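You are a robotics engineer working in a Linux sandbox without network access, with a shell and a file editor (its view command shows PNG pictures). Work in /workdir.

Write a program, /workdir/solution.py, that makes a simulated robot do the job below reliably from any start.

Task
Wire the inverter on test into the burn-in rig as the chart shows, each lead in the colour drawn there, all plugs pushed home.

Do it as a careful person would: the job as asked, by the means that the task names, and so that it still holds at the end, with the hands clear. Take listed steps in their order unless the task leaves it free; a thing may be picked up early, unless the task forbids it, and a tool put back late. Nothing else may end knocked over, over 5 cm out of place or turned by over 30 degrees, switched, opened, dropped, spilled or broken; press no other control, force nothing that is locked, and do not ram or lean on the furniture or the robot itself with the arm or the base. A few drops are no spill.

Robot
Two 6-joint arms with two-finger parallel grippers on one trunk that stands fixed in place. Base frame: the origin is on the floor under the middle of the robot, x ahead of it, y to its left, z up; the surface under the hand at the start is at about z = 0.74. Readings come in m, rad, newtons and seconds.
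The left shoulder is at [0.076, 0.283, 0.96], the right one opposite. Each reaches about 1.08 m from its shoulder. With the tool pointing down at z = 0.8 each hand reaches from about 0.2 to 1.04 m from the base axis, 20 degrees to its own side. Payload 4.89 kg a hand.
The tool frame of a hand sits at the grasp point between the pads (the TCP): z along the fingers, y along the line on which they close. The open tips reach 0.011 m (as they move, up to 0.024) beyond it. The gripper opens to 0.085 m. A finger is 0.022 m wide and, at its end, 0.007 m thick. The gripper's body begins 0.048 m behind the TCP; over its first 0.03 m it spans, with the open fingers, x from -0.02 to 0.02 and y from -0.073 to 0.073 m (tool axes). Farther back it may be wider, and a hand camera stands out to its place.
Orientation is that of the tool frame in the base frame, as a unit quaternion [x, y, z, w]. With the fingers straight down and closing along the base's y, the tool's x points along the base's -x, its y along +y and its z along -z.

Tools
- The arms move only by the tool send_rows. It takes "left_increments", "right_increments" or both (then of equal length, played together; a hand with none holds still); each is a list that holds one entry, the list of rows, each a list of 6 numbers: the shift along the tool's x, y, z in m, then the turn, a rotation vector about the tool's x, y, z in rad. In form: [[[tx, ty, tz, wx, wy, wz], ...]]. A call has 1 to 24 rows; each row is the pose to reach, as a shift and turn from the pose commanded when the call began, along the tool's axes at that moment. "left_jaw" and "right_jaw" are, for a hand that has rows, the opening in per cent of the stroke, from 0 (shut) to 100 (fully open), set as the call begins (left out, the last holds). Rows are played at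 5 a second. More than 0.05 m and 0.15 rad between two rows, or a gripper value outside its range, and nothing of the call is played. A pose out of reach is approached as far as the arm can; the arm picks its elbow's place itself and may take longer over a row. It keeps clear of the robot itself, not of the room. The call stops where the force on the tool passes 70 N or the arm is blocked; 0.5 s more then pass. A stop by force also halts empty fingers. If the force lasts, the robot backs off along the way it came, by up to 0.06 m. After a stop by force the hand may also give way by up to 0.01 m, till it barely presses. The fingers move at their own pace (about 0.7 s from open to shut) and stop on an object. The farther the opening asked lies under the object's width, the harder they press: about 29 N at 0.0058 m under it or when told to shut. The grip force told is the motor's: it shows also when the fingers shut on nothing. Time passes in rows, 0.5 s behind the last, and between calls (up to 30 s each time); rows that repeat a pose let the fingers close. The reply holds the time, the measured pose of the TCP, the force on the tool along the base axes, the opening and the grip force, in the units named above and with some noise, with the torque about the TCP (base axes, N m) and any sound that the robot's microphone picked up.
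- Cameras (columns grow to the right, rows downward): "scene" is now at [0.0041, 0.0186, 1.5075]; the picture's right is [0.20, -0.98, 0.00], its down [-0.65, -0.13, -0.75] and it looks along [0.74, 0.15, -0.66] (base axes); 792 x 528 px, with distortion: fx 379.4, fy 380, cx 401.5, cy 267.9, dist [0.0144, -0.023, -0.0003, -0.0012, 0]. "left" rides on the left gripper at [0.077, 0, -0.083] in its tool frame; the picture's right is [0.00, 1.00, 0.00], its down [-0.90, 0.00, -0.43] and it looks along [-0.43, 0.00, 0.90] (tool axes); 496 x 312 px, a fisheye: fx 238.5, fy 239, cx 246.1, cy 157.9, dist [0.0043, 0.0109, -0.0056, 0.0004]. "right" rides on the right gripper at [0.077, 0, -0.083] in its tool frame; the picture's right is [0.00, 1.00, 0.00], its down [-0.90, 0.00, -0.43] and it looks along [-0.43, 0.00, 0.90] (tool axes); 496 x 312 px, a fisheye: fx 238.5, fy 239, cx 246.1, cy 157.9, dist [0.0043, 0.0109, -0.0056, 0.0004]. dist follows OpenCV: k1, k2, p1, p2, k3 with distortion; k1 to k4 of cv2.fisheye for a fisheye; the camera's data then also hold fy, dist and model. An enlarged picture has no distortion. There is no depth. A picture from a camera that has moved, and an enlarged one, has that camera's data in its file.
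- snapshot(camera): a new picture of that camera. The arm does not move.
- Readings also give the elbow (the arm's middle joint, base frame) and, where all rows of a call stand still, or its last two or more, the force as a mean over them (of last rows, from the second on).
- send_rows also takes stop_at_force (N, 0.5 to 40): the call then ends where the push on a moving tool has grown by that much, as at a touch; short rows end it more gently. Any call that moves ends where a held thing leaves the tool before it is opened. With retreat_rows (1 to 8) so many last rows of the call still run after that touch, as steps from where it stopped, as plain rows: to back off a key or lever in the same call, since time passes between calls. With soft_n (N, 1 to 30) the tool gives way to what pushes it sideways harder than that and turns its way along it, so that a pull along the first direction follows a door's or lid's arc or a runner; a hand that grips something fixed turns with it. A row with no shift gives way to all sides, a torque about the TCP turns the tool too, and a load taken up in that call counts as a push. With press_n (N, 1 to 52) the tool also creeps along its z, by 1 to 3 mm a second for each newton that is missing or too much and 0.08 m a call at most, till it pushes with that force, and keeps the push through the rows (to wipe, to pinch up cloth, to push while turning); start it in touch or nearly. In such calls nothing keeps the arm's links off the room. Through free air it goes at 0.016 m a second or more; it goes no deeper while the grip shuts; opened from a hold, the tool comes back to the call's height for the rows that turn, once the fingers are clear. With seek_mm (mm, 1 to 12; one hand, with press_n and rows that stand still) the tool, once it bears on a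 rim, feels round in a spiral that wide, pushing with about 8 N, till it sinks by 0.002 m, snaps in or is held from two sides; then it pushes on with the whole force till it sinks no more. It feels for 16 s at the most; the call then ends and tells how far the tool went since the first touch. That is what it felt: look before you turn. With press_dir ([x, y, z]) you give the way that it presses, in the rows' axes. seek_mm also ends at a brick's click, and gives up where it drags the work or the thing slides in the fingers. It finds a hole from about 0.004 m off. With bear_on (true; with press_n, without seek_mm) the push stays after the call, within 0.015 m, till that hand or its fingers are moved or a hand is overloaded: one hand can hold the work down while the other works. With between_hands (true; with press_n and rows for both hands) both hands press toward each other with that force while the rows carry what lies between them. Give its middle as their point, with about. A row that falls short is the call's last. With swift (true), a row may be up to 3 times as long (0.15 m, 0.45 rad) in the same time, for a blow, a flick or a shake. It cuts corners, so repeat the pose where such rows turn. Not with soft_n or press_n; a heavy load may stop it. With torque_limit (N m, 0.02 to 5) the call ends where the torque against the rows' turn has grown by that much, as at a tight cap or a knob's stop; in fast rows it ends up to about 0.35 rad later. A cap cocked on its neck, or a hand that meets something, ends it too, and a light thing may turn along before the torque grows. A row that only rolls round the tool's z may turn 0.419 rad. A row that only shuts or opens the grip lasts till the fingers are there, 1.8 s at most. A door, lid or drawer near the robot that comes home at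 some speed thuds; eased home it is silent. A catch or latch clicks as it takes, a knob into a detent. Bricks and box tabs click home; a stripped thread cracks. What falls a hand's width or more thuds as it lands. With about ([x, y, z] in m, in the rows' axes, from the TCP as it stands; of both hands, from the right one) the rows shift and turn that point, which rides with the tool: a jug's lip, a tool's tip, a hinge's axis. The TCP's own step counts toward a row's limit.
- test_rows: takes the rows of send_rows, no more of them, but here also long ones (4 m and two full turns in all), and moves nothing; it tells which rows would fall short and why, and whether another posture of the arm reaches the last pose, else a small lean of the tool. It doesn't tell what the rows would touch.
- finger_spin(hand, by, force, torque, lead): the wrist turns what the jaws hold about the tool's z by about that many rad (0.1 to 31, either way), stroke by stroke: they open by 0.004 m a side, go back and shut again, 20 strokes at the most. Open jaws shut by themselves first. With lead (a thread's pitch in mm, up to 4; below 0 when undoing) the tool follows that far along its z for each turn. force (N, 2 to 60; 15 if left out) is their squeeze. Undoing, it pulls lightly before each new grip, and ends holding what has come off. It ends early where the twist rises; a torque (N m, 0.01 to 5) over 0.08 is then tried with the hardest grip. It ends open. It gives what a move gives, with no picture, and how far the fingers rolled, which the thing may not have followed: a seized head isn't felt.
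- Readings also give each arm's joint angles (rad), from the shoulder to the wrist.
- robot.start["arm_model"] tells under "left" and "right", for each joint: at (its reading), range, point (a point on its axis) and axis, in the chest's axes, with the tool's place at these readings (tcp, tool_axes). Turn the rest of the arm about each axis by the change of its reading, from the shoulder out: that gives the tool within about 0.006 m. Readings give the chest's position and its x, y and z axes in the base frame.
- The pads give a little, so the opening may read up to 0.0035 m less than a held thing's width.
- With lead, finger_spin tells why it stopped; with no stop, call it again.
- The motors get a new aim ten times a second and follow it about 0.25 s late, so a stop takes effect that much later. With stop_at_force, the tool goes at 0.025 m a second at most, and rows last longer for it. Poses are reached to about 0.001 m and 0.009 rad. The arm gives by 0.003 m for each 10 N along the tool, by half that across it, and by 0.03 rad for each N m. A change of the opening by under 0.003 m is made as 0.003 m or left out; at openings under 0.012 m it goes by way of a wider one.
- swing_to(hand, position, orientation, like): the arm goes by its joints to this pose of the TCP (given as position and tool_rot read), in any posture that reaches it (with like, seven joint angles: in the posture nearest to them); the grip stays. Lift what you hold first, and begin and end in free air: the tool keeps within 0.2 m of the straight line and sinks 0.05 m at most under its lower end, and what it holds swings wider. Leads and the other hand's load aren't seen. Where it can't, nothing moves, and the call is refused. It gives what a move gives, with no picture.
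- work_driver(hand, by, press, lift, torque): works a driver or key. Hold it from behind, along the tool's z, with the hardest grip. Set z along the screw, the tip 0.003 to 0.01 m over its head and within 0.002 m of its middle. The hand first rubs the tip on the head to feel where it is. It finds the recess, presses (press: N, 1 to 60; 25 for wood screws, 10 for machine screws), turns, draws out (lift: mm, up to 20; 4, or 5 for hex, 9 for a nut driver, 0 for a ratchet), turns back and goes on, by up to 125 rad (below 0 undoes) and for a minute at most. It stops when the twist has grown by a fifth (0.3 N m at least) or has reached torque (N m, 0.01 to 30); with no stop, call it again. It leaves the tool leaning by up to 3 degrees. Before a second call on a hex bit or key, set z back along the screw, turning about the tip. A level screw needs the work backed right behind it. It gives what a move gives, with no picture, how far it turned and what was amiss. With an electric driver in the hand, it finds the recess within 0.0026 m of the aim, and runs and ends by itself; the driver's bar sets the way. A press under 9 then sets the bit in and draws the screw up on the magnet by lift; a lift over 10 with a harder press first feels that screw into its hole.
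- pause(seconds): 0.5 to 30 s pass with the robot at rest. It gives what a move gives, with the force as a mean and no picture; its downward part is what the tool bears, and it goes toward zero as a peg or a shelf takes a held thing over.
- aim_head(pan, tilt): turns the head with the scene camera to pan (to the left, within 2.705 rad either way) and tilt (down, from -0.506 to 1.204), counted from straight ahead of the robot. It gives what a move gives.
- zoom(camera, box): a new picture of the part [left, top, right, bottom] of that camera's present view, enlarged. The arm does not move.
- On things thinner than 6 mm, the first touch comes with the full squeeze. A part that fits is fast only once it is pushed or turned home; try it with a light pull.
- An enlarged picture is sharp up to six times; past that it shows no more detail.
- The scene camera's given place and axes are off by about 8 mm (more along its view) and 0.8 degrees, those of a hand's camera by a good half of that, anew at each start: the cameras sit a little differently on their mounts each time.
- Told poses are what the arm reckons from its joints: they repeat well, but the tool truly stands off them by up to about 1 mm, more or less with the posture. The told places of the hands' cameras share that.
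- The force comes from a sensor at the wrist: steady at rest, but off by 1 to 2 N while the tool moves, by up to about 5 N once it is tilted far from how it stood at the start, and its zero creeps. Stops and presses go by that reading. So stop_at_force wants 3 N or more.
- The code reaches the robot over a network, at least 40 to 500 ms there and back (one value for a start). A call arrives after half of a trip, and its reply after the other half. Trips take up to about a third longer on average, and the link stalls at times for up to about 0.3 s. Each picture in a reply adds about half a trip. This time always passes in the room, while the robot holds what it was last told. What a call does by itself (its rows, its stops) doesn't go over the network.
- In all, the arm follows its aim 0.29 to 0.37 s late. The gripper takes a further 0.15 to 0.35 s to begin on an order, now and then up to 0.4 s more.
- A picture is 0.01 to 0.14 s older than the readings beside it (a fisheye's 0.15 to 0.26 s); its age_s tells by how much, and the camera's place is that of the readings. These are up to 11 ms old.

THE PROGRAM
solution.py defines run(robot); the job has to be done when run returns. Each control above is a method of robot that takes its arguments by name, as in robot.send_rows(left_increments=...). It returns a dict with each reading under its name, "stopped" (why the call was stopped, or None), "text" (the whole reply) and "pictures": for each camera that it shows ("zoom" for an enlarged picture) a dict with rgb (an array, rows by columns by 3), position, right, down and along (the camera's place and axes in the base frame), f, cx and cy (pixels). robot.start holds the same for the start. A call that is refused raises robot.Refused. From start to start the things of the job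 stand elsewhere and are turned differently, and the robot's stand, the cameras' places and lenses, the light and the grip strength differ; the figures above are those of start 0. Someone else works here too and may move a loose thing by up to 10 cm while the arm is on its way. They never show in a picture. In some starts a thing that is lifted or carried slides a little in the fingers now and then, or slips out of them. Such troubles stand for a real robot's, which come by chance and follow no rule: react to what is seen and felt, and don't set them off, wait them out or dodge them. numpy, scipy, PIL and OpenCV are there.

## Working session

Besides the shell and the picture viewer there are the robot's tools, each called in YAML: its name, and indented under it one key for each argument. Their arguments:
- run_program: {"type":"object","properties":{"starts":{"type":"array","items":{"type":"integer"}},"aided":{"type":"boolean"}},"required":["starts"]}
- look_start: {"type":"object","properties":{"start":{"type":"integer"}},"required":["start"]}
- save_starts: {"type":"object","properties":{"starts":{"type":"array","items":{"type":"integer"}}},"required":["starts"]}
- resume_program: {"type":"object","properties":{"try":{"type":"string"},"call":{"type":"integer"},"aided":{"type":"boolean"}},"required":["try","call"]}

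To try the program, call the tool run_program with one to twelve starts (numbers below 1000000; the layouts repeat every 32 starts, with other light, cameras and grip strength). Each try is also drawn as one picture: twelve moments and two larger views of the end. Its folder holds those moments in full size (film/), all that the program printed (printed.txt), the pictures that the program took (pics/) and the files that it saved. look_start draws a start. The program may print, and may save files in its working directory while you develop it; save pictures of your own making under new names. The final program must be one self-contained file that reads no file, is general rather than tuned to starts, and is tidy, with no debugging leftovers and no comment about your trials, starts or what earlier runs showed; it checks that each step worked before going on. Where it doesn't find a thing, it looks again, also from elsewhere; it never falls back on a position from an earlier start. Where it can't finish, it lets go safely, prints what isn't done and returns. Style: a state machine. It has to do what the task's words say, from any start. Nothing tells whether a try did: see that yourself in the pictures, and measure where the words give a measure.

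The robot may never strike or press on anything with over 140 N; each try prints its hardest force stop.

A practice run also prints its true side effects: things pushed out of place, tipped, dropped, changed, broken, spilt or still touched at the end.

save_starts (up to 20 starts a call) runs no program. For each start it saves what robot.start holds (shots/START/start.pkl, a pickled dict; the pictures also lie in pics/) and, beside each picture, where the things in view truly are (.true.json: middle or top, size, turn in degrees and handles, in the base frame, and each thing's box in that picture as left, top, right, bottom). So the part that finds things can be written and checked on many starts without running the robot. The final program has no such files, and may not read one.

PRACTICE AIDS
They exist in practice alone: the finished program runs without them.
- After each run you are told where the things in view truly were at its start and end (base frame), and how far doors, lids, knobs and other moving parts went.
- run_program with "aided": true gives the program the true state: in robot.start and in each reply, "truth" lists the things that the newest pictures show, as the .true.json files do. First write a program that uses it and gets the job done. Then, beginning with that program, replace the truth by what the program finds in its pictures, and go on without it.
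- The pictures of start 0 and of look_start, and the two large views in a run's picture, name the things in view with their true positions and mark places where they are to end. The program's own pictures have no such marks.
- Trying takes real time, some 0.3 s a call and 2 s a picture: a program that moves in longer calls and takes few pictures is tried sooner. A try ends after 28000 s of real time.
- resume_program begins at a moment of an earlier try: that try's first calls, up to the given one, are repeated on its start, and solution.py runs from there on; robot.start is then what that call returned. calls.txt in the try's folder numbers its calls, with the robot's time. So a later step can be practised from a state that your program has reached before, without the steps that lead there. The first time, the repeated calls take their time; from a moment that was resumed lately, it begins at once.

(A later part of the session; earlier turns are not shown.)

```bash
cd /workdir && ls && wc -l src/* && cat src/a_head.py src/e_job.py
```

```text
__pycache__
build.py
cal0.pkl
common.py
core.py
dbg.py
dev.py
ev_between.py
ev_cost.py
ev_pin.py
exp1.py
exp2.py
exp3.py
exp_head.py
inspects.pkl
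mont.py
off.py
pics
runs
shots
sol_dev_backup.py
solution.py
src
src_v17
start0
t1.py
t10.py
t11.py
t12.py
t13.py
t14.py
t15.py
t2.py
t3.py
t4.py
t5.py
t6.py
t7.py
t8.py
t9.py
v
vis.py
zs.py
  160 src/a_head.py
  458 src/b_vision.py
  167 src/c_robot.py
  237 src/d_plan.py
  407 src/e_job.py
   47 src/z_dev.py
 1476 total
"""Wires the inverter on test into the burn-in rig.

The scene camera surveys the bench, and a hand's camera guides each grasp and each
insertion.  The job itself is the state machine in the class Job.
"""
import itertools
from dataclasses import dataclass

import cv2
import numpy as np
from scipy import ndimage
from scipy.optimize import least_squares
from scipy.spatial import cKDTree
from scipy.spatial.transform import Rotation

UP = np.array([0.0, 0.0, 1.0])

# The rig.  Its twelve sockets, from left to right: name, colour, distance from the first.
SOCKETS = [
    ("supply +", "red", 0.0), ("supply -", "black", 0.050),
    ("ammeter IN", "red", 0.141), ("ammeter OUT", "red", 0.189),
    ("inverter DC-", "black", 0.263), ("inverter DC+", "red", 0.309),
    ("inverter L", "brown", 0.375), ("inverter N", "blue", 0.421),
    ("inverter EARTH", "green", 0.467),
    ("load L", "brown", 0.545), ("load N", "blue", 0.595), ("load EARTH", "green", 0.645),
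]
NAME, COLOUR, OFFSET = zip(*SOCKETS)
CHART = [(0, 2), (1, 4), (3, 5), (6, 9), (7, 10), (8, 11)]
COLOURS = ("red", "black", "brown", "blue", "green")
SOCKET_HEIGHT = 0.042
DISC_RADIUS = 0.010
RING_RADIUS = 0.0028
RIG_HEIGHT = 0.130
RIG_HALF_WIDTH = 0.39
BENCH_HEIGHT = 0.74
BENCH_DEPTH = 0.28

# A lead.  Places along a plug count from its middle toward its pin.
TAIL, SHOULDER, WAIST, FACE, TIP = -0.028, -0.018, -0.009, 0.012, 0.028
TAIL_RADIUS, NECK_RADIUS, BODY_RADIUS, RIM_RADIUS = 0.0026, 0.0040, 0.0060, 0.0054
CABLE_RADIUS, CABLE_LENGTH = 0.002, 0.35

# The hands.
STROKE = 0.085
FINGER_REACH = 0.024
FINGER_HALF_WIDTH = 0.011
FINGER_THICKNESS = 0.007
FINGERTIP_MARK = np.array([FINGER_HALF_WIDTH, 0.0, 0.0202])
MOUNT_DOUBT = [0.006, 0.006, 0.012, 0.01, 0.01, 0.01]
WORK_TILT, PRESS_TILT = 0.25, 0.04
ARM_FOOT = np.array([0.06, 0.42])
ARM_REACH = 0.90
WRIST_LENGTH = 0.25
ARM_GIVE = 0.00022
ARM_SAG = 0.15

# The job: how far a seated plug may seem to stand out, the pull that tells of a caught cable,
# and how many tries a socket may take.
HOME_GAP = 0.0025
SNAG_FORCE = 9
PATIENCE = 12


def unit(v):
    return v / np.linalg.norm(v, axis=-1, keepdims=True)


def heading(yaw):
    return np.stack([np.cos(yaw), np.sin(yaw), np.zeros_like(yaw)], -1)


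def wrapped(angle):
    return (angle + np.pi) % (2 * np.pi) - np.pi


def ramp(value, zero, one):
    return np.clip((value - zero) / (one - zero), 0, 1)


def turned(rotvec):
    return Rotation.from_rotvec(rotvec).as_matrix()


def pointing(yaw, tilt):
    """The tool's axes when its fingers point down, leaning by `tilt` toward `yaw`."""
    return turned(yaw * UP) @ turned([0, -tilt, 0]) @ np.diag([-1.0, 1.0, -1.0])


@dataclass
class Pose:
    position: np.ndarray
    axes: np.ndarray

    @property
    def yaw(self):
        return np.arctan2(-self.axes[0, 1], self.axes[1, 1])

    def shifted(self, shift):
        return Pose(self.position + shift, self.axes)

    def local(self, points):
        return (points - self.position) @ self.axes

    def outer(self, points):
        return self.position + points @ self.axes.T


@dataclass
class Rig:
    """The row of sockets: its middle, and the way that plugs go in."""
    middle: np.ndarray
    yaw: float = 0.0

    @property
    def inward(self):
        return heading(self.yaw)

    @property
    def left(self):
        return heading(self.yaw + np.pi / 2)

    @property
    def sockets(self):
        return self.middle + np.outer(OFFSET[-1] / 2 - np.array(OFFSET), self.left)

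    @property
    def bench(self):
        return self.middle[2] - SOCKET_HEIGHT

    def depth(self, points):
        """How far points lie behind the panels; below zero in front of them."""
        return (points - self.middle) @ self.inward

    def on_bench(self, depth, left, height=0.0):
        return self.middle + depth * self.inward + left * self.left + (height - SOCKET_HEIGHT) * UP

    def seated(self, socket):
        """The plug as it sits when it is home in this socket."""
        return Plug(COLOUR[socket], self.sockets[socket] - FACE * self.inward, self.inward)


@dataclass(eq=False)
class Plug:
    colour: str
    middle: np.ndarray
    axis: np.ndarray

    @property
    def yaw(self):
        return np.arctan2(self.axis[1], self.axis[0])

    def at(self, along):
        return self.middle + np.multiply.outer(along, self.axis)

    def seen_from(self, pose):
        return Plug(self.colour, pose.local(self.middle), self.axis @ pose.axes)

    def carried_by(self, pose):
        return Plug(self.colour, pose.outer(self.middle), pose.axes @ self.axis)



# ---------------------------------------------------------------- the job

class Job:
    """The state machine.  Each state is a method that returns the next, or None at the end."""

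    def __init__(self, robot):
        self.robot = robot
        self.arms = [Arm(robot, "left"), Arm(robot, "right")]
        self.scene, self.scene_pose, self.scene_sighting = Camera(robot, "scene"), None, None
        self.rig, self.plan, self.loose, self.gaps = None, None, [], {}
        self.pushed, self.snags, self.tries, self.searches = set(), set(), np.zeros(12, int), 0
        self.arm = self.plug = self.socket = self.grip = self.overhead = None
        self.held = self.hole = self.clearance = self.misses = None

    @property
    def filled(self):
        return set(self.gaps)

    def run(self):
        state, refusals = self.locate_rig, 0
        while state and refusals < 5:
            try:
                state = state()
            except self.robot.Refused as refusal:
                print(f"The robot refused a call: {refusal}")
                refusals += 1
                state = self.let_go if self.arm and refusals < 4 else self.give_up

    def report(self, what):
        print(f"{NAME[self.socket]}: {what}")

    # ---- finding the rig

    def locate_rig(self):
        for arm in self.arms:
            arm.park()
        for pan, tilt in ((0.0, 0.72), (0.15, 0.6), (-0.15, 0.85)):
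            self.robot.aim_head(pan=pan, tilt=tilt)
            self.scene_pose = camera_pose(self.robot.snapshot(camera="scene")["pictures"]["scene"])
            for distance in (0.83, 0.7, 1.0):
                guess = Rig(np.array([distance, 0.0, BENCH_HEIGHT + SOCKET_HEIGHT]))
                view = self.scene.look(self.scene_pose, around(guess.sockets, 0.15))
                self.scene_sighting = sight(view, guess, 0.12, 0.4)
                if len(self.scene_sighting[1]) >= 6:
                    self.rig, _, _ = adjust([self.scene_sighting], guess, [0.3, 0.3, 0.005, 0.1])
                    return self.calibrate
        print("The rig's sockets were not found.")
        return self.give_up

    def calibrate(self):
        """Finds how each camera sits on its mount, and with that the rig's exact place."""
        for arm in self.arms:
            if not any(self.calibrate_hand(arm, back) for back in (0.11, 0.14, 0.17)):
                print(f"The {arm.name} hand's camera did not find the sockets.")
                return self.give_up
            arm.park()
        self.rig = Rig(np.mean([arm.rig.middle for arm in self.arms], 0),
                       np.mean([arm.rig.yaw for arm in self.arms]))
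        _, self.scene.fix, _ = adjust([self.scene_sighting], self.rig, [1e-5] * 4)
        return self.survey

    def calibrate_hand(self, arm, back):
        """Looks at the sockets from several sides, and at the fingertips.  Tells whether all agrees."""
        rig, sightings, doubt = self.rig, [], [0.03, 0.03, 0.005, 0.05]
        for left, height, tilt, yaw in ((0.05, 0.12, 0.4, 0.5), (0.12, 0.10, 0.7, 0.0),
                                        (0.22, 0.15, 0.3, 0.0), (0.30, 0.12, 0.4, -0.5)):
            pose = Pose(rig.on_bench(-back, left * arm.side, height),
                        pointing(rig.yaw + yaw * arm.side, tilt))
            (arm.move if sightings else arm.travel)(pose, opening=STROKE)
            near = rig.on_bench(0, (left + 0.15 * yaw) * arm.side, SOCKET_HEIGHT)
            view = arm.look(around([near + 0.11 * way * rig.left for way in (-1, 1)], 0.04))
            sightings.append(sight(view, rig, 0.04, 0.06))
        print([len(s[1]) for s in sightings], len(self.scene_sighting[1]))  # dev
        sightings = [sighting for sighting in sightings if sighting[1]]
        if len(sightings) < 3:
            return False
        _, arm.camera.fix, _ = adjust(sightings, rig, doubt)
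        arm.move(Pose(rig.on_bench(-0.2, 0.4 * arm.side, 0.15), pointing(rig.yaw, -0.1)), opening=0.0)
        arm.set_jaws(0.0)
        mark = arm.pose.outer(FINGERTIP_MARK)
        view = arm.look(around(mark, 0.025))
        arm.rig, arm.camera.fix, misfit = adjust(sightings, rig, doubt,
                                                 [(view, mark, find_fingertips(view, arm.pose))])
        print(arm.rig, arm.camera.fix, misfit)  # dev
        return misfit < 0.8

    # ---- finding the plugs

    def missing(self, colour):
        """How many plugs of this colour are neither in a socket nor found on the bench."""
        return (sum(COLOUR[i] == colour for i in range(12) if i not in self.gaps)
                - sum(plug.colour == colour for plug in self.loose))

    def gather(self, plan, views):
        """Adds the missing plugs that the map shows.  Tells whether all are found now."""
        for colour in filter(self.missing, COLOURS):
            new = [plug for plug in loose_plugs(plan, views, colour)
                   if all(np.linalg.norm(plug.middle - known.middle) > 0.01 for known in self.loose)]
            self.loose += new[:self.missing(colour)]
        self.plan.add_pins(self.loose)
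        return not any(map(self.missing, COLOURS))

    def survey(self):
        """Finds which sockets are filled and where the loose plugs lie."""
        for arm in self.arms:
            arm.park()
        rig = self.rig
        corners = np.array([rig.on_bench(depth, left) for left in (-0.21, 0.21) for depth in (-0.33, 0.1)])
        views = [self.scene.look(self.scene_pose, corners + left * rig.left) for left in (0.0, 0.38, -0.38)]
        self.plan = Plan(views, rig, rig.on_bench(-0.36, -0.6), rig.on_bench(0.05, 0.6), 0.001)
        self.gaps = {i: gap for i in range(12) if (gap := standing_out(views, rig, i)) is not None}
        print("filled", {i: round(1e3 * g, 1) for i, g in self.gaps.items()})  # dev
        self.pushed &= self.filled
        self.loose = []
        return self.choose if self.gather(self.plan, views) or self.searches >= PATIENCE else self.search

    def search(self):
        """Looks for the missing plugs from above, with the hands' cameras."""
        self.searches += 1
        print("Missing: ", [c for c in COLOURS if self.missing(c)])  # dev
        near = np.mean([OFFSET[-1] / 2 - OFFSET[i] for i in range(12) if self.missing(COLOUR[i])])
        for left in sorted((0.36, 0.12, -0.12, -0.36), key=lambda left: abs(left - near)):
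            arm = self.arms[left < 0]
            self.arms[left > 0].park()
            if self.gather(self.map_from_above(arm, left), [self.overhead]):
                break
        for arm in self.arms:
            arm.park()
        return self.choose

    def map_from_above(self, arm, left):
        """A hand's map of the whole depth of the bench at this place along the rig."""
        spot = arm.rig.on_bench(-BENCH_DEPTH / 2, left)
        self.overhead = arm.look_down(spot - 0.02 * arm.rig.inward + 0.35 * UP, -0.1, around(spot, 0.17))
        return Plan([self.overhead], arm.rig, spot - 0.17, spot + 0.17, 0.001)

    def choose(self):
        for socket in self.unseated():
            if self.tries[socket] < PATIENCE:
                self.socket, self.arm = socket, self.nearest_arm([self.rig.seated(socket)])
                self.tries[socket] += 1
                return self.reach_back
        options = [option for option in moves(self.plan, self.loose, self.filled)
                   if self.tries[option[2]] < PATIENCE]
        if not options:
            return self.give_up if self.unseated() or len(self.filled) < 12 else self.finish
        _, self.plug, self.socket = min(options, key=lambda option: option[0] + 0.5 * self.tries[option[2]])
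        self.arm = self.nearest_arm([self.plug, self.rig.seated(self.socket)])
        self.tries[self.socket] += 1
        print("==", self.socket, self.arm.name, self.plug.middle, round(np.degrees(self.plug.yaw)), [(round(o[0], 1), o[2]) for o in options])  # dev
        return self.inspect

    def unseated(self):
        """The sockets whose plugs stand out, or were neither heard nor felt to go home."""
        return [socket for socket, gap in self.gaps.items() if gap > HOME_GAP or socket not in self.pushed]

    def nearest_arm(self, plugs):
        poses = [Grip(plug.middle, plug.yaw, WORK_TILT, 0).pose(self.rig.bench) for plug in plugs]
        return min(self.arms, key=lambda arm: max(np.linalg.norm(arm.wrist(pose)) for pose in poses))

    # ---- picking a plug up

    def find_again(self, plan):
        """Finds the chosen plug in the hand's map.  Tells whether it is still there."""
        off = {plug: np.linalg.norm(plug.middle - self.plug.middle) for plug in plan.plugs(self.plug.colour)}
        if min(off.values(), default=1) > 0.015:
            self.report("the plug is no longer where it was seen")
            return False
        self.loose.remove(self.plug)
        self.plug, _ = fit_plug([self.overhead], min(off, key=off.get), [0.002, 0.002, 0.0002, 0.1, 0.005])
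        self.loose.append(self.plug)
        plan.add_pins(self.loose)
        return True

    def inspect(self):
        """Looks at the plug from above, and picks a grip on it."""
        arm, rig, spot = self.arm, self.arm.rig, self.plug.at(WAIST)
        self.overhead = arm.look_down(spot - 0.04 * rig.inward + 0.26 * UP, 0.1, around(spot, 0.06))
        plan = Plan([self.overhead], rig, spot - 0.055, spot + 0.055, 0.0005)
        if not self.find_again(plan):
            return self.survey
        self.grip, cost = plug_grip(plan, self.plug, fixed_things(rig, self.filled))
        print("inspect", self.plug.middle, self.grip, round(cost, 2))  # dev
        if (cost > 0.7 + 0.3 * self.tries[self.socket] or self.socket in self.snags
                or not arm.reaches(self.grip.pose(rig.bench))):
            self.snags.discard(self.socket)
            return self.draw_clear
        return self.grasp

    def set_down_fingers(self, grip):
        """Lowers the open fingers till they touch.  Tells whether that was the bench."""
        arm, pose = self.arm, grip.pose(self.arm.rig.bench)
        arm.move(pose.shifted(0.006 * UP), pose.shifted(-0.004 * UP), pace=[0.005, 0.0013],
                 opening=grip.opening, stop_at_force=4)
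        print("touch", arm.pose.position - pose.position, bool(arm.stopped))  # dev
        if arm.pose.position[2] > pose.position[2] + 0.0055:
            self.report("the fingers came down on something")
            return False
        return True

    def draw_clear(self):
        """Draws a plug that the fingers cannot get at out into the open, by its cable."""
        self.report("no room to grip the plug, drawing it clear")
        arm = min(self.arms, key=lambda arm: np.linalg.norm(self.plug.middle[:2] - arm.foot))
        if arm is not self.arm:
            self.arm.park()
        self.arm, rig = arm, arm.rig
        plan = self.map_from_above(arm, (self.plug.middle - rig.middle) @ rig.left)
        if not self.find_again(plan):
            return self.survey
        mate = next(sum(line) - self.socket for line in CHART if self.socket in line)
        anchor = rig.seated(mate).at(TAIL) if mate in self.filled else None
        shift = plan_shift(plan, self.plug, fixed_things(rig, self.filled), arm,
                           rig.sockets[self.socket], anchor)
        if shift is None:
            return self.survey
        start, goal = (grip.pose(rig.bench) for grip in shift)
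        arm.travel(start.shifted(0.06 * UP), start.shifted(0.03 * UP), opening=shift[0].opening)
        if self.set_down_fingers(shift[0]):
            arm.set_jaws(0.0, 0.0005 * UP)
            print("cable", arm.width)  # dev
            if 0.001 < arm.width < 0.007:
                arm.move(start.shifted(0.008 * UP), goal.shifted(0.008 * UP), goal.shifted(0.002 * UP),
                         pace=[0.004, 0.01, 0.003], stop_at_force=8)
                print("drawn", arm.pose.position - goal.position, arm.force, arm.width, bool(arm.stopped))  # dev
        return self.withdraw

    def grasp(self):
        arm, rig = self.arm, self.arm.rig
        hover = self.grip.pose(rig.bench).shifted(0.03 * UP)
        arm.travel(hover.shifted(0.03 * UP), hover, opening=self.grip.opening + 0.004)
        view = arm.look(around(self.plug.at(np.array([TAIL, FACE])), 0.012))
        plug, agreement = fit_plug([self.overhead, view], self.plug, [0.002, 0.002, 0.0004, 0.05, 0.007])
        raised, better = fit_plug([self.overhead, view], self.plug, [0.002, 0.002, 0.004, 0.05, 0.2], 0.005)
        print("hover", plug.middle - self.plug.middle, round(plug.axis[2], 3), round(agreement, 2), "raised", raised.middle - self.plug.middle, round(raised.axis[2], 3), round(better, 2))  # dev
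        if better > agreement + 0.15:
            plug = raised
        if fit_plug([view], plug, [0.001, 0.001, 0.001, 0.02, 0.02])[1] < 0.25:
            self.report("the plug has moved")
            return self.survey
        if not self.set_down_fingers(self.grip):
            return self.withdraw
        arm.set_jaws(0.0, 0.0003 * UP)
        if not 0.0095 < arm.width < 0.0135:
            print("width", arm.width)  # dev
            self.report("the fingers did not close on the plug alone")
            return self.withdraw
        self.held, self.misses = centred(plug.seen_from(arm.pose)), 0
        return self.carry

    # ---- putting it in

    def presenting(self, tip):
        """The pose at which the held plug points straight at the panels with its tip here."""
        axes = pointing(self.arm.rig.yaw, WORK_TILT)
        axes = turned(np.clip(np.cross(axes @ self.held.axis, self.arm.rig.inward), -0.25, 0.15)) @ axes
        return Pose(tip - axes @ self.held.at(TIP), axes)

    def lost_plug(self):
        """The state to go on with if the plug's body has left the fingers, else None."""
        if self.arm.width > 0.009:
            return None
        self.report("the plug slipped out of the fingers")
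        return self.put_back if self.arm.width > 0.002 else self.let_go

    def snagged(self):
        """The state to go on with if a pull stopped the last move, else None."""
        if not self.arm.stopped:
            return None
        self.report("a cable holds the hand back")
        self.snags.add(self.socket)
        return self.put_back

    def carry(self):
        arm, rig = self.arm, self.arm.rig
        socket = rig.sockets[self.socket]
        if arm.move(arm.pose.shifted(0.012 * UP), pace=0.006):
            arm.move(arm.pose.shifted(0.055 * UP), self.presenting(socket - 0.045 * rig.inward + 0.03 * UP),
                     self.presenting(socket - 0.02 * rig.inward), pace=0.02, stop_at_force=SNAG_FORCE)
        print("carried", arm.force, arm.width) if np.linalg.norm(arm.force) > 2.5 or arm.width < 0.011 else 0  # dev
        return self.lost_plug() or self.snagged() or self.aim

    def aim(self):
        """Finds the plug and the hole in one picture."""
        arm, rig = self.arm, self.arm.rig
        socket = rig.sockets[self.socket]
        view = arm.look(around([arm.pose.outer(self.held.at(TAIL - 0.006)), socket], 0.012))
        expected = self.held.carried_by(arm.pose)
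        plug, agreement = find_held_plug(view, expected)
        self.held = plug.seen_from(arm.pose)
        if agreement < 0.5 or abs(self.presenting(socket).axes[2] @ self.held.axis) > 0.06:
            self.report("the plug has turned in the fingers")
            return self.put_back
        hole = find_hole(view, rig, socket)
        print("hole", None if hole is None else (hole - socket).round(4)) if hole is None or np.linalg.norm(hole - socket) > 0.001 else 0  # dev
        self.hole = socket if hole is None else hole
        self.clearance = 0.003 + min(2 * np.linalg.norm(plug.at(TIP) - expected.at(TIP)), 0.007)
        return self.enter

    def sunk(self):
        """How far the pin is in its socket."""
        return (self.arm.pose.outer(self.held.at(TIP)) - self.hole) @ self.arm.rig.inward

    def enter(self):
        """Puts the pin half way in, feeling for the hole if it meets the panel."""
        arm, inward = self.arm, self.arm.rig.inward
        before = self.presenting(self.hole - self.clearance * inward + 0.0003 * UP)
        arm.move(before, pace=0.008)
        arm.settle(before)
        arm.tare()
        if state := self.lost_plug():
            return state
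        arm.move(before.shifted((self.clearance + 0.01) * inward), pace=0.0015, stop_at_force=14)
        print("enter", round(self.sunk(), 4), arm.force, bool(arm.stopped))  # dev
        if arm.stopped:
            arm.seek(inward)
            arm.relax()
            print("SEEK", (arm.pose.outer(self.held.at(TIP)) - self.hole).round(4), arm.force, arm.snapped)  # dev
        if self.sunk() > 0.004 or arm.snapped:
            return self.lost_plug() or self.push
        self.report("the pin did not find its hole")
        self.misses += 1
        arm.move(arm.pose.shifted(-0.012 * inward), self.presenting(self.hole - 0.02 * inward), pace=0.006)
        return self.lost_plug() or (self.aim if self.misses < 2 else self.put_back)

    def push(self):
        """Pushes the plug by its body, till it snaps in or the fingers slide on it."""
        arm = self.arm
        line = Pose(arm.pose.position, self.presenting(self.hole).axes)
        arm.drive(line, self.held.at(WAIST), arm.rig.inward, TIP - FACE + 0.002 - self.sunk(), 28)
        if arm.snapped:
            self.pushed.add(self.socket)
            return self.let_go
        self.gaps[self.socket] = 0.006
        arm.set_jaws(0.022)
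        return self.press_home

    def pressing(self):
        """The pose with the fingers behind the shoulder of a plug that stands out, and their middle."""
        rig, gap = self.arm.rig, self.gaps[self.socket]
        behind = rig.seated(self.socket).at(SHOULDER - gap - FINGER_HALF_WIDTH - 0.001)
        pose = Grip(behind, rig.yaw, PRESS_TILT, 0.022).pose(behind[2] - BODY_RADIUS - 0.004)
        return pose, pose.local(behind)

    def reach_back(self):
        self.report("the plug is not quite home")
        self.arm.travel(self.pressing()[0].shifted(0.04 * UP), opening=0.022)
        return self.press_home

    def press_home(self):
        """Shuts the fingers behind the plug's shoulder, where they cannot slide, and pushes on that."""
        arm, (pose, held_at) = self.arm, self.pressing()
        if arm.move(pose, pace=0.005, stop_at_force=6):
            arm.tare()
            arm.set_jaws(0.0)
            print("relief", arm.width)  # dev
            if arm.width > 0.003:
                line = pose.shifted(0.0005 * min(self.tries[self.socket], 5) * UP)
                arm.drive(line, held_at, arm.rig.inward, self.gaps[self.socket] + 0.007, 45)
                self.pushed.add(self.socket)
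        return self.let_go

    def put_back(self):
        """Lays the held plug down where it was picked up."""
        arm, rig = self.arm, self.arm.rig
        pose = self.grip.pose(rig.bench)
        back = np.clip(rig.depth(arm.pose.outer(self.held.at(TIP))) + 0.045, 0, 0.03)
        arm.move(arm.pose.shifted(back * (UP - rig.inward)), pose.shifted(0.065 * UP),
                 pose.shifted(0.035 * UP), pace=0.02, stop_at_force=SNAG_FORCE)
        arm.move(pose.shifted(0.001 * UP), pace=0.004, stop_at_force=5)
        return self.withdraw

    def let_go(self):
        self.arm.set_jaws(0.022)
        self.arm.move(self.arm.pose.shifted(0.045 * UP - 0.005 * self.rig.inward), pace=0.015)
        return self.survey

    def withdraw(self):
        """Lets go among the cables and leaves slowly.  One that hangs on a finger gets slack and room."""
        arm, start = self.arm, self.arm.pose
        arm.set_jaws(0.022)
        for opening, turn in ((0.022, 0.0), (0.06, 0.0), (0.06, 0.6), (0.06, -0.6)):
            low = Pose(start.position + 0.02 * UP, turned(turn * UP) @ start.axes)
            above = low.shifted(max(arm.pose.position[2] - low.position[2], 0) * UP)
            arm.move(above, low, pace=0.02, stop_at_force=SNAG_FORCE)
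            arm.set_jaws(opening)
            if arm.park(stop_at_force=SNAG_FORCE):
                return self.survey
            self.report("a cable hangs on the fingers")
        return self.give_up

    # ---- the end

    def finish(self):
        print("All six leads are in.")

    def give_up(self):
        undone = [NAME[i] for i in range(12) if i not in self.filled or i in self.unseated()]
        print("Not plugged home:", ", ".join(undone))
        for arm in self.arms:
            arm.park(stop_at_force=SNAG_FORCE)


def run(robot):
    Job(robot).run()
```

```bash
cd /workdir && cat src/d_plan.py src/c_robot.py src/z_dev.py
```

```text
# ---------------------------------------------------------------- grips

@dataclass
class Grip:
    """Fingers set down on the bench on either side of a point."""
    point: np.ndarray
    yaw: float
    tilt: float
    opening: float

    def pose(self, bench):
        axes = pointing(self.yaw, self.tilt)
        height = bench + FINGER_REACH * np.cos(self.tilt) + FINGER_HALF_WIDTH * np.sin(self.tilt)
        return Pose(self.point + axes[:, 2] * (height - self.point[2]) / axes[2, 2], axes)

    def clutter(self, plan, colour, radius, aside=0.0):
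        """Square millimetres of leads under the fingers and, counted twice, between them.

        Left out are the thing to be gripped, which has this colour and radius and lies
        `aside` off the middle, and its shadow, which may look black.
        """
        outer = self.opening / 2 + FINGER_THICKNESS + 0.001
        along = np.linspace(-1, 1, 25) * (FINGER_HALF_WIDTH + 0.001)
        across = np.arange(-outer, outer + 0.0005, 0.001)
        points = plan.flattened(self.point + along[:, None, None] * heading(self.yaw)
                                + across[:, None] * heading(self.yaw + np.pi / 2))
        off = np.abs(across - aside) - radius
        shares = {name: plan.read(layer, points) for name, layer in plan.shares.items()}
        shares["black"] = shares["black"] * (off < -0.0008)
        foreign = sum(shares.values()) - shares[colour]
        return np.sum(np.where(off < 0.0018, 2 * (foreign > 0.6), plan.read(plan.taken, points, 1.0) > 0.6))


def fixed_things(rig, filled):
    """Points on the rig and on the plugs that sit in it."""
    lefts = np.arange(-RIG_HALF_WIDTH, RIG_HALF_WIDTH, 0.01)
    section = [(0, height) for height in np.arange(0, RIG_HEIGHT, 0.01)]
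    section += [(depth, RIG_HEIGHT) for depth in np.arange(0, 0.1, 0.02)]
    points = [rig.on_bench(depth, lefts[:, None], height) for depth, height in section]
    points += [around(rig.seated(i).at(np.arange(TAIL, FACE, 0.005)), BODY_RADIUS) for i in filled]
    return np.vstack(points)


def hand_hits(pose, opening, points, margin=0.004):
    """Whether the hand or its camera, at this pose or on the way up from it, meets the points."""
    levels = [-0.2, -0.078, -0.048, -0.02, 0.0, FINGER_REACH]
    half_x = [0.045, 0.038, 0.02, 0.015, FINGER_HALF_WIDTH, FINGER_HALF_WIDTH]
    half_y = [0.045, 0.073, 0.066, *(opening / 2 + np.array([0.03, 0.015, FINGER_THICKNESS]))]
    points = points[np.linalg.norm((points - pose.position)[:, :2], axis=1) < 0.17]
    x, y, z = pose.local(np.vstack([points - rise * UP for rise in (0, 0.02, 0.04, 0.07)])).T
    fingers = ((z < FINGER_REACH + margin) & (np.abs(x) < np.interp(z, levels, half_x) + margin)
               & (np.abs(y) < np.interp(z, levels, half_y) + margin))
    camera = (z < -0.055) & (z > -0.15) & (x > 0) & (x < 0.11) & (np.abs(y) < 0.035)
    return bool(np.any(fingers | camera))


def overlain(plan, plug):
    """For how many millimetres cables lie over a plug's front and pin, where it would lift them."""
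    along = np.arange(WAIST + FINGER_HALF_WIDTH, TIP - 0.001, 0.001)
    shares = {name: plan.read(layer, plug.at(along)) for name, layer in plan.shares.items()}
    shares[plug.colour] = shares[plug.colour] * (along > FACE + 0.003)
    return np.sum(sum(shares.values()) > 0.6)


def plug_grip(plan, plug, fixed):
    """The best grip on a plug's body for putting it in, and its cost, which is under 1 if clear."""
    best, least = None, np.inf
    for along, opening, aside in itertools.product(WAIST + np.array([0, 0.0025, -0.0025, 0.005]),
                                                   (0.022, 0.018), (0, -0.0015, 0.0015)):
        grip = Grip(plug.at(along) - aside * heading(plug.yaw + np.pi / 2), plug.yaw, WORK_TILT, opening)
        cost = (grip.clutter(plan, plug.colour, BODY_RADIUS, aside) / 25
                + 40 * abs(along - WAIST) + 25 * (0.022 - opening + abs(aside)))
        if cost < least and not hand_hits(grip.pose(plan.rig.bench), opening, fixed):
            best, least = grip, cost
    return best, least + 0.35 * overlain(plan, plug)


def cable_grips(plan, plug, cable, fixed, arm):
    """Grips on the cable behind a plug: (cost, grip, length of cable up to the grip)."""
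    for index in range(2, len(cable) - 4, 2):
        point, length = cable[index], 0.005 * index
        way = (cable[index - 2] - cable[index + 2]) * [1, 1, 0]
        if (plan.read(plan.shares[plug.colour], cable[index - 2:index + 3]).mean() < 0.4
                or not plan.read(plan.bench, point - 0.015 * plan.rig.inward)):
            continue
        for sense in (1, -1):
            grip = Grip(point, np.arctan2(*(sense * way)[1::-1]), 0.0, 0.018)
            pose = grip.pose(plan.rig.bench)
            if arm.reaches(pose) and not hand_hits(pose, grip.opening, fixed):
                clutter = grip.clutter(plan, plug.colour, CABLE_RADIUS + 0.001)
                yield clutter / 10 + 15 * length + 0.2 * abs(grip.yaw), grip, length


def plan_shift(plan, plug, fixed, arm, socket, anchor):
    """A way to draw a hemmed-in plug by its cable to open bench: (grip, grip at the goal) or None.

    `anchor` is the tail of the lead's other plug, if that is seated.
    """
    rig = plan.rig
    paths, _, scores = plan.follow(plug, 0.15)[-1]
    cable = paths[scores.argmax()]
    body = plug.at(np.linspace(TAIL, TIP - 0.01, 8))
    own = plan.near(plug.at(np.linspace(TAIL, TIP, 30)), 0.009) | plan.near(cable, 0.006)
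    room = ndimage.distance_transform_edt(~ndimage.binary_opening((plan.taken > 0.6) & ~own)) * plan.step
    steps = np.arange(-0.15, 0.151, 0.01)
    shifts = np.array([(x, y, 0) for x in steps for y in steps if 0.025 < np.hypot(x, y) < 0.16])

    def crowding(points, wide, narrow):
        return ramp(plan.read(room, points).min(1), wide, narrow)

    choices = []
    for cost, grip, length in cable_grips(plan, plug, cable, fixed, arm):
        goals = grip.point + shifts
        way = grip.point + np.linspace(0.1, 1, 20)[:, None] * shifts[:, None]
        cost = (cost + 1.5 * crowding(way, 0.016, 0.004) + 5 * np.linalg.norm(shifts, axis=1)
                + 5 * np.linalg.norm(goals - socket, axis=1) + 20 * (rig.depth(goals) < 0.03 - BENCH_DEPTH))
        if anchor is not None:
            cost += 20 * (np.linalg.norm(goals - anchor, axis=1) > CABLE_LENGTH - length - 0.06)
        for yaw in (plug.yaw, *(rig.yaw + np.linspace(-1, 1, 5))):
            turn = wrapped(yaw - plug.yaw)
            laid = goals[:, None] + (body - grip.point) @ turned(turn * UP).T
            behind = goals[:, None] + (cable[:round(length / 0.005)] - grip.point) @ turned(turn * UP).T
            total = (cost + 8 * crowding(laid, 0.035, 0.012) + crowding(behind, 0.008, 0.002)
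                     + 8 * ramp(rig.depth(laid).max(1), -0.08, -0.04) + abs(turn) * (0.3 + 10 * length)
                     + 2 * max(abs(wrapped(yaw - rig.yaw)) - 0.6, 0))
            for best in np.argsort(total)[:3]:
                choices.append((total[best], grip, Grip(goals[best], grip.yaw + turn, 0.0, grip.opening)))
    for cost, grip, goal in sorted(choices, key=lambda choice: choice[0]):
        poses = [end.pose(rig.bench) for end in (grip, goal)]
        if (cost < 20 and arm.reaches(poses[1]) and not hand_hits(poses[1], goal.opening, fixed)
                and abs(arm.roll(poses[1]) - arm.roll(poses[0])) < np.pi + 0.3):
            print("shift plan", round(cost, 2), grip, goal)  # dev
            return grip, goal
    return None


def centred(held):
    """A plug in the tool's frame, as the closing fingers centre it."""
    return Plug(held.colour, held.middle * [1, 0, 1], unit(held.axis * [1, 0, 1]))


# ---------------------------------------------------------------- what to do next

def views_of(views, plug):
    """The first of the views that shows the whole plug."""
    ends = around(plug.at(np.array([TAIL, FACE])), 0.012)[None]
    return [view for view in views if np.isfinite(view.sample(ends)).all()][:1] or views[:1]


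def loose_plugs(plan, views, colour):
    """The plugs of this colour on the map, the clearest first."""
    fits = [fit_plug(views_of(views, plug), plug, [0.003, 0.003, 0.0003, 0.1, 0.01])
            for plug in plan.plugs(colour)]
    if len(fits) and min(a for _, a in fits) < 0.7: print("   loose", colour, [(p.middle[:2].round(3), round(np.degrees(p.yaw)), round(a, 2)) for p, a in fits])  # dev
    return [plug for plug, agreement in sorted(fits, key=lambda fit: -fit[1]) if agreement > 0.3]


def standing_out(views, rig, socket):
    """How far the plug in a socket is short of home; None if the socket is empty."""
    plug = rig.seated(socket)
    view = views_of(views, plug)[0]
    across = unit(np.cross(plug.axis, plug.middle - view.eye))
    along = np.arange(-0.007, -0.04, -0.0005)
    panel, rgb = (view.sample(plug.at(along) + np.outer(asides, across)[:, None])
                  for asides in ((-0.02, -0.014, 0.014, 0.02), (-0.0047, -0.003, 0, 0.003, 0.0047)))
    dark = paleness(rgb) < 0.75 * np.percentile(paleness(panel), 60, axis=0)
    if dark[1:4, along > SHOULDER].mean() < 0.7:
        return None
    shares = colour_shares(rgb)
    wide = dark & (sum(shares[other] for other in COLOURS[:1] + COLOURS[2:] if other != plug.colour) < 0.7)
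    end = along[np.cumsum((wide[0] & wide[4]) - 0.5).argmax()]
    start = Plug(plug.colour, plug.at(min(end + 0.0205, 0)), plug.axis)
    found, _ = fit_plug([view], start, [0.002, 0.0005, 0.0002, 0.02, 0.005], 0.002)
    print("   seated", socket, round(end, 4), round((plug.middle - found.middle) @ plug.axis, 4)) if not -0.022 < end < -0.018 else 0  # dev
    return (plug.middle - found.middle) @ plug.axis


def leads(plan, loose, filled):
    """Sorts the loose plugs by the lines of the chart: {line: plugs from left to right}."""
    found = {}
    for colour in COLOURS:
        lines = [line for line in CHART if COLOUR[line[0]] == colour and not filled.issuperset(line)]
        lines.sort(key=filled.isdisjoint)
        plugs = sorted((plug for plug in loose if plug.colour == colour), key=lambda plug: -plug.middle[1])
        if len(lines) == 1:
            found[lines[0]] = plugs
        elif lines:
            ends = [plan.rig.seated(i) for line in lines for i in line if i in filled] + plugs
            links = np.array([plan.links(end, ends) for end in ends]).reshape(len(ends), len(ends))
            print("links", links[np.triu_indices(len(ends), 1)].round(), links.T[np.triu_indices(len(ends), 1)].round())  # dev
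            links = np.pad(links + links.T, (0, 4 - len(ends)), constant_values=-30)
            pairing = max((((0, 1), (2, 3)), ((0, 2), (1, 3)), ((0, 3), (1, 2))),
                          key=lambda pairs: sum(links[pair] for pair in pairs))
            for line, pair in zip(lines, pairing):
                found[line] = [plug for plug in plugs if ends.index(plug) in pair]
    return found


def hindrance(rig, line, plugs):
    """How much the finished loop of a line of the chart will be in the way of these plugs."""
    first, second = (rig.seated(i).at(TAIL) for i in line)
    half = np.linalg.norm(second - first) / 2
    sag = np.sqrt(2 * (CABLE_LENGTH / np.pi) ** 2 - half ** 2) - 0.005
    angles = np.linspace(0, np.pi, 40)[:, None]
    loop = (first + second) / 2 + (first - second) / 2 * np.cos(angles) - sag * np.sin(angles) * rig.inward
    total = 0.0
    for plug in plugs:
        gaps = np.linalg.norm((loop - plug.at(WAIST))[:, :2], axis=1)
        offset = plug.middle - (first + second) / 2
        within = np.hypot(offset @ rig.left / half, min(offset @ rig.inward, 0) / sag) < 1
        total += max(ramp(gaps.min(), 0.045, 0.015), 0.4 * within)
    return total


def moves(plan, loose, filled):
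    """The plugs that could go in next: [(cost, plug, socket)].

    A lead that is begun comes first, then the one that leaves the others most room.
    """
    rig, fixed, options = plan.rig, fixed_things(plan.rig, filled), []
    lines = leads(plan, loose, filled)
    harm = {(a, b): hindrance(rig, a, lines[b]) for a, b in itertools.permutations(lines, 2)}
    for line, plugs in lines.items():
        ahead = min(sum(harm[pair] for pair in itertools.combinations((line, *order), 2))
                    for order in itertools.permutations(set(lines) - {line}))
        sockets = [i for i in line if i not in filled]
        pairs = zip(plugs, sockets) if len(plugs) == len(sockets) else itertools.product(plugs, sockets)
        blocked = {plug: min(plug_grip(plan, plug, fixed)[1] / 2, 1) for plug in plugs}
        for plug, socket in pairs:
            way = rig.sockets[socket] - plug.middle
            crosses = any(0 < (mate.middle - plug.middle)[1] * np.sign(way[1]) < abs(way[1]) + 0.01
                          for mate in plugs)
            options.append((ahead + 0.5 * (blocked[plug] + sum(blocked.values())) + 0.4 * crosses
                            + np.linalg.norm(way) - 4 * (len(sockets) == 1), plug, socket))
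    return options


# ---------------------------------------------------------------- the robot

class Camera:
    """Takes enlarged pictures; `fix` is the error of its mounting, as far as it is known."""

    def __init__(self, robot, name):
        picture = robot.start["pictures"][name]
        self.robot, self.name, self.fix = robot, name, np.zeros(6)
        self.f, self.centre = picture["f"], np.array([picture["cx"], picture["cy"]])
        self.size = np.array(picture["rgb"].shape[1::-1])
        self.fisheye = picture.get("model") == "fisheye"

    def look(self, pose, points):
        """A view of the box round these points, for the camera standing at `pose`."""
        local = pose.local(np.array(points))
        radius = np.linalg.norm(local[:, :2], axis=1, keepdims=True) + 1e-9
        angle = np.minimum(np.arctan2(radius, local[:, 2:]), 1.3)
        pixels = self.centre + self.f * local[:, :2] / radius * (angle if self.fisheye else np.tan(angle))
        low = np.clip(pixels.min(0), 0, self.size - 40)
        high = np.clip(pixels.max(0), low + 40, self.size)
        box = [int(edge) for edge in (*low, *high)]
        return View(self.robot.zoom(camera=self.name, box=box)["pictures"]["zoom"], self.fix)


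class Arm:
    """An arm with its gripper and its camera.  `rig` is the rig as that camera sees it."""

    def __init__(self, robot, name):
        self.robot, self.name, self.side = robot, name, 1 if name == "left" else -1
        self.foot = ARM_FOOT * [1, self.side]
        self.camera, self.rig, self.yaw, self.snapped = Camera(robot, name), None, 0.0, False
        self.idle_force = np.zeros(3)
        self._read(robot.start)
        eye = camera_pose(robot.start["pictures"][name])
        self.mount = Pose(self.pose.local(eye.position), self.pose.axes.T @ eye.axes)

    def _read(self, reply):
        self.pose = Pose(np.array(reply[f"{self.name}_position"]),
                         Rotation.from_quat(reply[f"{self.name}_tool_rot"]).as_matrix())
        self.yaw += wrapped(self.pose.yaw - self.yaw)
        self.force = np.array(reply[f"{self.name}_ft_force"]) - self.idle_force
        self.width = reply[f"{self.name}_width"]
        self.stopped = reply["stopped"]
        self.snapped |= "snap" in reply["text"]

    def tare(self):
        """Counts forces and sounds from now on."""
        self.idle_force = self.idle_force + self.force
        self.force, self.snapped = np.zeros(3), False

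    def _send(self, rows, opening=None, **options):
        options[f"{self.name}_increments"] = [np.asarray(rows, float).tolist()]
        if opening is not None:
            options[f"{self.name}_jaw"] = 100 * opening / STROKE
        self._read(self.robot.send_rows(**options))

    def wrist(self, pose):
        return (pose.position - WRIST_LENGTH * pose.axes[:, 2])[:2] - self.foot

    def roll(self, pose):
        """How far the wrist is rolled at this pose."""
        return wrapped(pose.yaw - np.arctan2(*self.wrist(pose)[::-1]))

    def reaches(self, pose):
        return np.linalg.norm(self.wrist(pose)) < ARM_REACH and abs(self.roll(pose)) < 2.8

    def _route(self, goals, paces):
        """Poses that lead through the goals without winding the wrist past its ends."""
        route, start, yaw = [], self.pose, self.yaw
        for goal, pace in zip(goals, np.broadcast_to(paces, len(goals))):
            turn = np.arctan2(*self.wrist(goal)[::-1]) + self.roll(goal) - yaw
            lean = Rotation.from_matrix((turned(turn * UP) @ start.axes).T @ goal.axes).as_rotvec()
            shift = goal.position - start.position
            count = int(0.98 + max(np.linalg.norm(shift) / pace,
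                                   (abs(turn) + np.linalg.norm(lean)) / np.clip(5 * pace, 0.03, 0.14)))
            route += [Pose(start.position + share * shift,
                           turned(share * turn * UP) @ start.axes @ turned(share * lean))
                      for share in np.arange(1, count + 1) / count]
            start, yaw = goal, yaw + turn
        return route

    def move(self, *goals, pace=0.045, opening=None, **options):
        """Goes through the goals by `pace` metres a row.  Tells whether nothing stopped it."""
        route = self._route(goals, pace) + [goals[-1]]
        for first in range(0, len(route), 20):
            rows = [[*self.pose.local(pose.position),
                     *Rotation.from_matrix(self.pose.axes.T @ pose.axes).as_rotvec()]
                    for pose in route[first:first + 20]]
            if first:
                lead = np.multiply.outer([1 / 3, 2 / 3], rows[0])
                rows = [*lead, *rows]
            self._send(rows, opening, **options)
            if self.stopped:
                return False
        return True

    def settle(self, goal):
        """Takes out what is left of the way to the goal."""
        for _ in range(2):
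            if np.linalg.norm(goal.position - self.pose.position) > 0.0005:
                self.move(goal, pace=0.01)

    def set_jaws(self, opening, shift=np.zeros(3)):
        self._send([[*shift @ self.pose.axes, 0, 0, 0]] * 3, opening)

    def relax(self):
        """Yields to the force on the tool, so that the hand does not spring when it opens."""
        for _ in range(2):
            if np.linalg.norm(self.force) > 6:
                self.move(self.pose.shifted(ARM_GIVE * self.force), pace=0.003)

    def seek(self, direction):
        """Feels round for a hole in what the held pin bears on, and pushes the pin in."""
        self._send(np.zeros((3, 6)), press_n=15, seek_mm=5, press_dir=(direction @ self.pose.axes).tolist())

    def drive(self, line, held_at, way, length, limit):
        """Pushes the held plug along `way` till it snaps, by `length` and with `limit` N at most.

        Under load the arm sags and swerves, which would cock the pin.  So each step leads
        the tool's point `held_at` back to its height at the pose `line`, and yields sideways.
        """
        start, side = line.outer(held_at), np.cross(UP, way)
        height = start[2]
        for _ in range(16):
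            now, last = self.pose.outer(held_at), self.snapped
            if (now - start) @ way > length or -self.force @ way > (20 if last else limit):
                break
            height += ARM_GIVE * (self.force[2] - np.clip(self.force[2], -2.5, 2.5))
            step = 0.002 if last else 0.003
            shift = (step * way + (height - now[2] + ARM_SAG * step) * UP
                     + 0.7 * ARM_GIVE * (self.force @ side) * side)
            turn = Rotation.from_matrix(self.pose.axes.T @ line.axes).as_rotvec()
            self._send([[*shift @ self.pose.axes, *turn]] * 3, about=held_at.tolist())
            print("   drive", (1e3 * (self.pose.outer(held_at) - start)).round(1), self.force.round(1), self.width, self.snapped)  # dev
            if last or self.stopped:
                break
        self.relax()

    def park(self, **options):
        """Takes the hand out of the scene camera's view of the bench.  Tells whether it got there."""
        goal = Pose(np.array([0.5, 0.62 * self.side, BENCH_HEIGHT + 0.26]), pointing(0.0, 0.0))
        return np.linalg.norm(goal.position - self.pose.position) < 0.02 or self.travel(goal, **options)

    def travel(self, *goals, **options):
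        """Goes to the goals by way of a height that clears the rig."""
        level = BENCH_HEIGHT + RIG_HEIGHT + 0.045
        ends = [end.shifted(max(level - end.position[2], 0) * UP) for end in (self.pose, goals[0])]
        return self.move(*ends, *goals, **options)

    def look_down(self, eye, tilt, points):
        """Takes the camera to `eye`, high over the bench, and looks at the points."""
        axes = pointing(self.rig.yaw, tilt)
        self.travel(Pose(eye - axes @ self.mount.position, axes), opening=STROKE)
        return self.look(points)

    def look(self, points):
        """Lets the arm come to rest, since pictures lag behind the readings, and takes a view."""
        self._read(self.robot.pause(seconds=0.5))
        eye = Pose(self.pose.outer(self.mount.position), self.pose.axes @ self.mount.axes)
        return self.camera.look(eye, points)


def around(points, margin):
    """The points, each with its neighbours at this distance along the base's axes."""
    return (np.atleast_2d(points)[:, None] + margin * np.vstack([np.eye(3), -np.eye(3)])).reshape(-1, 3)


def run(robot):
    import time, traceback, pickle, builtins, re, io, os
    np.set_printoptions(precision=4, suppress=True, linewidth=250)
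    out = open("log.txt", "w")
    def show(*a):
        line = re.sub(r"np\.(float64|int64|bool_)\(([^()]*)\)", r"\2", " ".join(map(str, a))).replace("array", "")
        line = re.sub(r"(\d\.\d{4})\d+", r"\1", line)
        out.write(line + "\n"); out.flush()
        if re.match(r"[A-Za-z +-]+: |All|Not|The|Trace|Miss", line): builtins.print(f"{spy.n} {spy.clock}", line[:600])
    globals()["print"] = show
    class Spy:
        def __init__(s): s.start, s.Refused, s.n, s.clock, s.zooms = robot.start, robot.Refused, 0, 0, 0
        def __getattr__(s, name):
            def call(**k):
                s.n += 1
                r = getattr(robot, name)(**k)
                s.zooms += name == "zoom"
                s.clock = r.get("clock", s.clock)
                heard = [l for l in r["text"].split("\n") if l.startswith("heard") and l != "heard: snap"]
                if heard: show("   ", s.n, heard)
                if r.get("stopped") and "as much as was asked" not in r["stopped"]: show("   ", s.n, "STOPPED", r["stopped"][:140])
                return r
            return call
    spy = Spy(); t0 = time.time()
    if robot.start["clock"] > 1:
        folder = open("/workdir/resume.txt").read().strip()
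        spy.start = pickle.load(open(f"/workdir/shots/{int(folder.split('start')[-1]) % 32}/start.pkl", "rb"))
    job = Job(spy)
    state = job.locate_rig
    if robot.start["clock"] > 1:
        c = np.load(open("/workdir/resume.txt").read().strip() + "/cal.npz"); R = lambda a: Rig(a[:3], float(a[3]))
        job.rig, job.scene.fix = R(c["rig"]), c["scene"]
        for arm, r, f in zip(job.arms, c["rigs"], c["fixes"]): arm.rig, arm.camera.fix = R(r), f; arm._read(robot.pause(seconds=0.5))
        job.pushed = set(range(12))
        job.scene_pose = camera_pose(spy.snapshot(camera="scene")["pictures"]["scene"])
        state = job.survey
    try:
        while state:
            show(f"[{state.__name__} call {spy.n} zoom {spy.zooms} t {spy.clock} real {time.time() - t0:.0f}]")
            if state.__name__ == "survey":
                np.savez("cal.npz", rig=[*job.rig.middle, job.rig.yaw], scene=job.scene.fix, rigs=[[*a.rig.middle, a.rig.yaw] for a in job.arms], fixes=[a.camera.fix for a in job.arms])
            state = state()
    except Exception:
        show(traceback.format_exc()[-1500:])
    builtins.print("gaps", [round(1e3 * float(g), 1) for g in job.gaps.values()], "real", round(time.time() - t0))
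```

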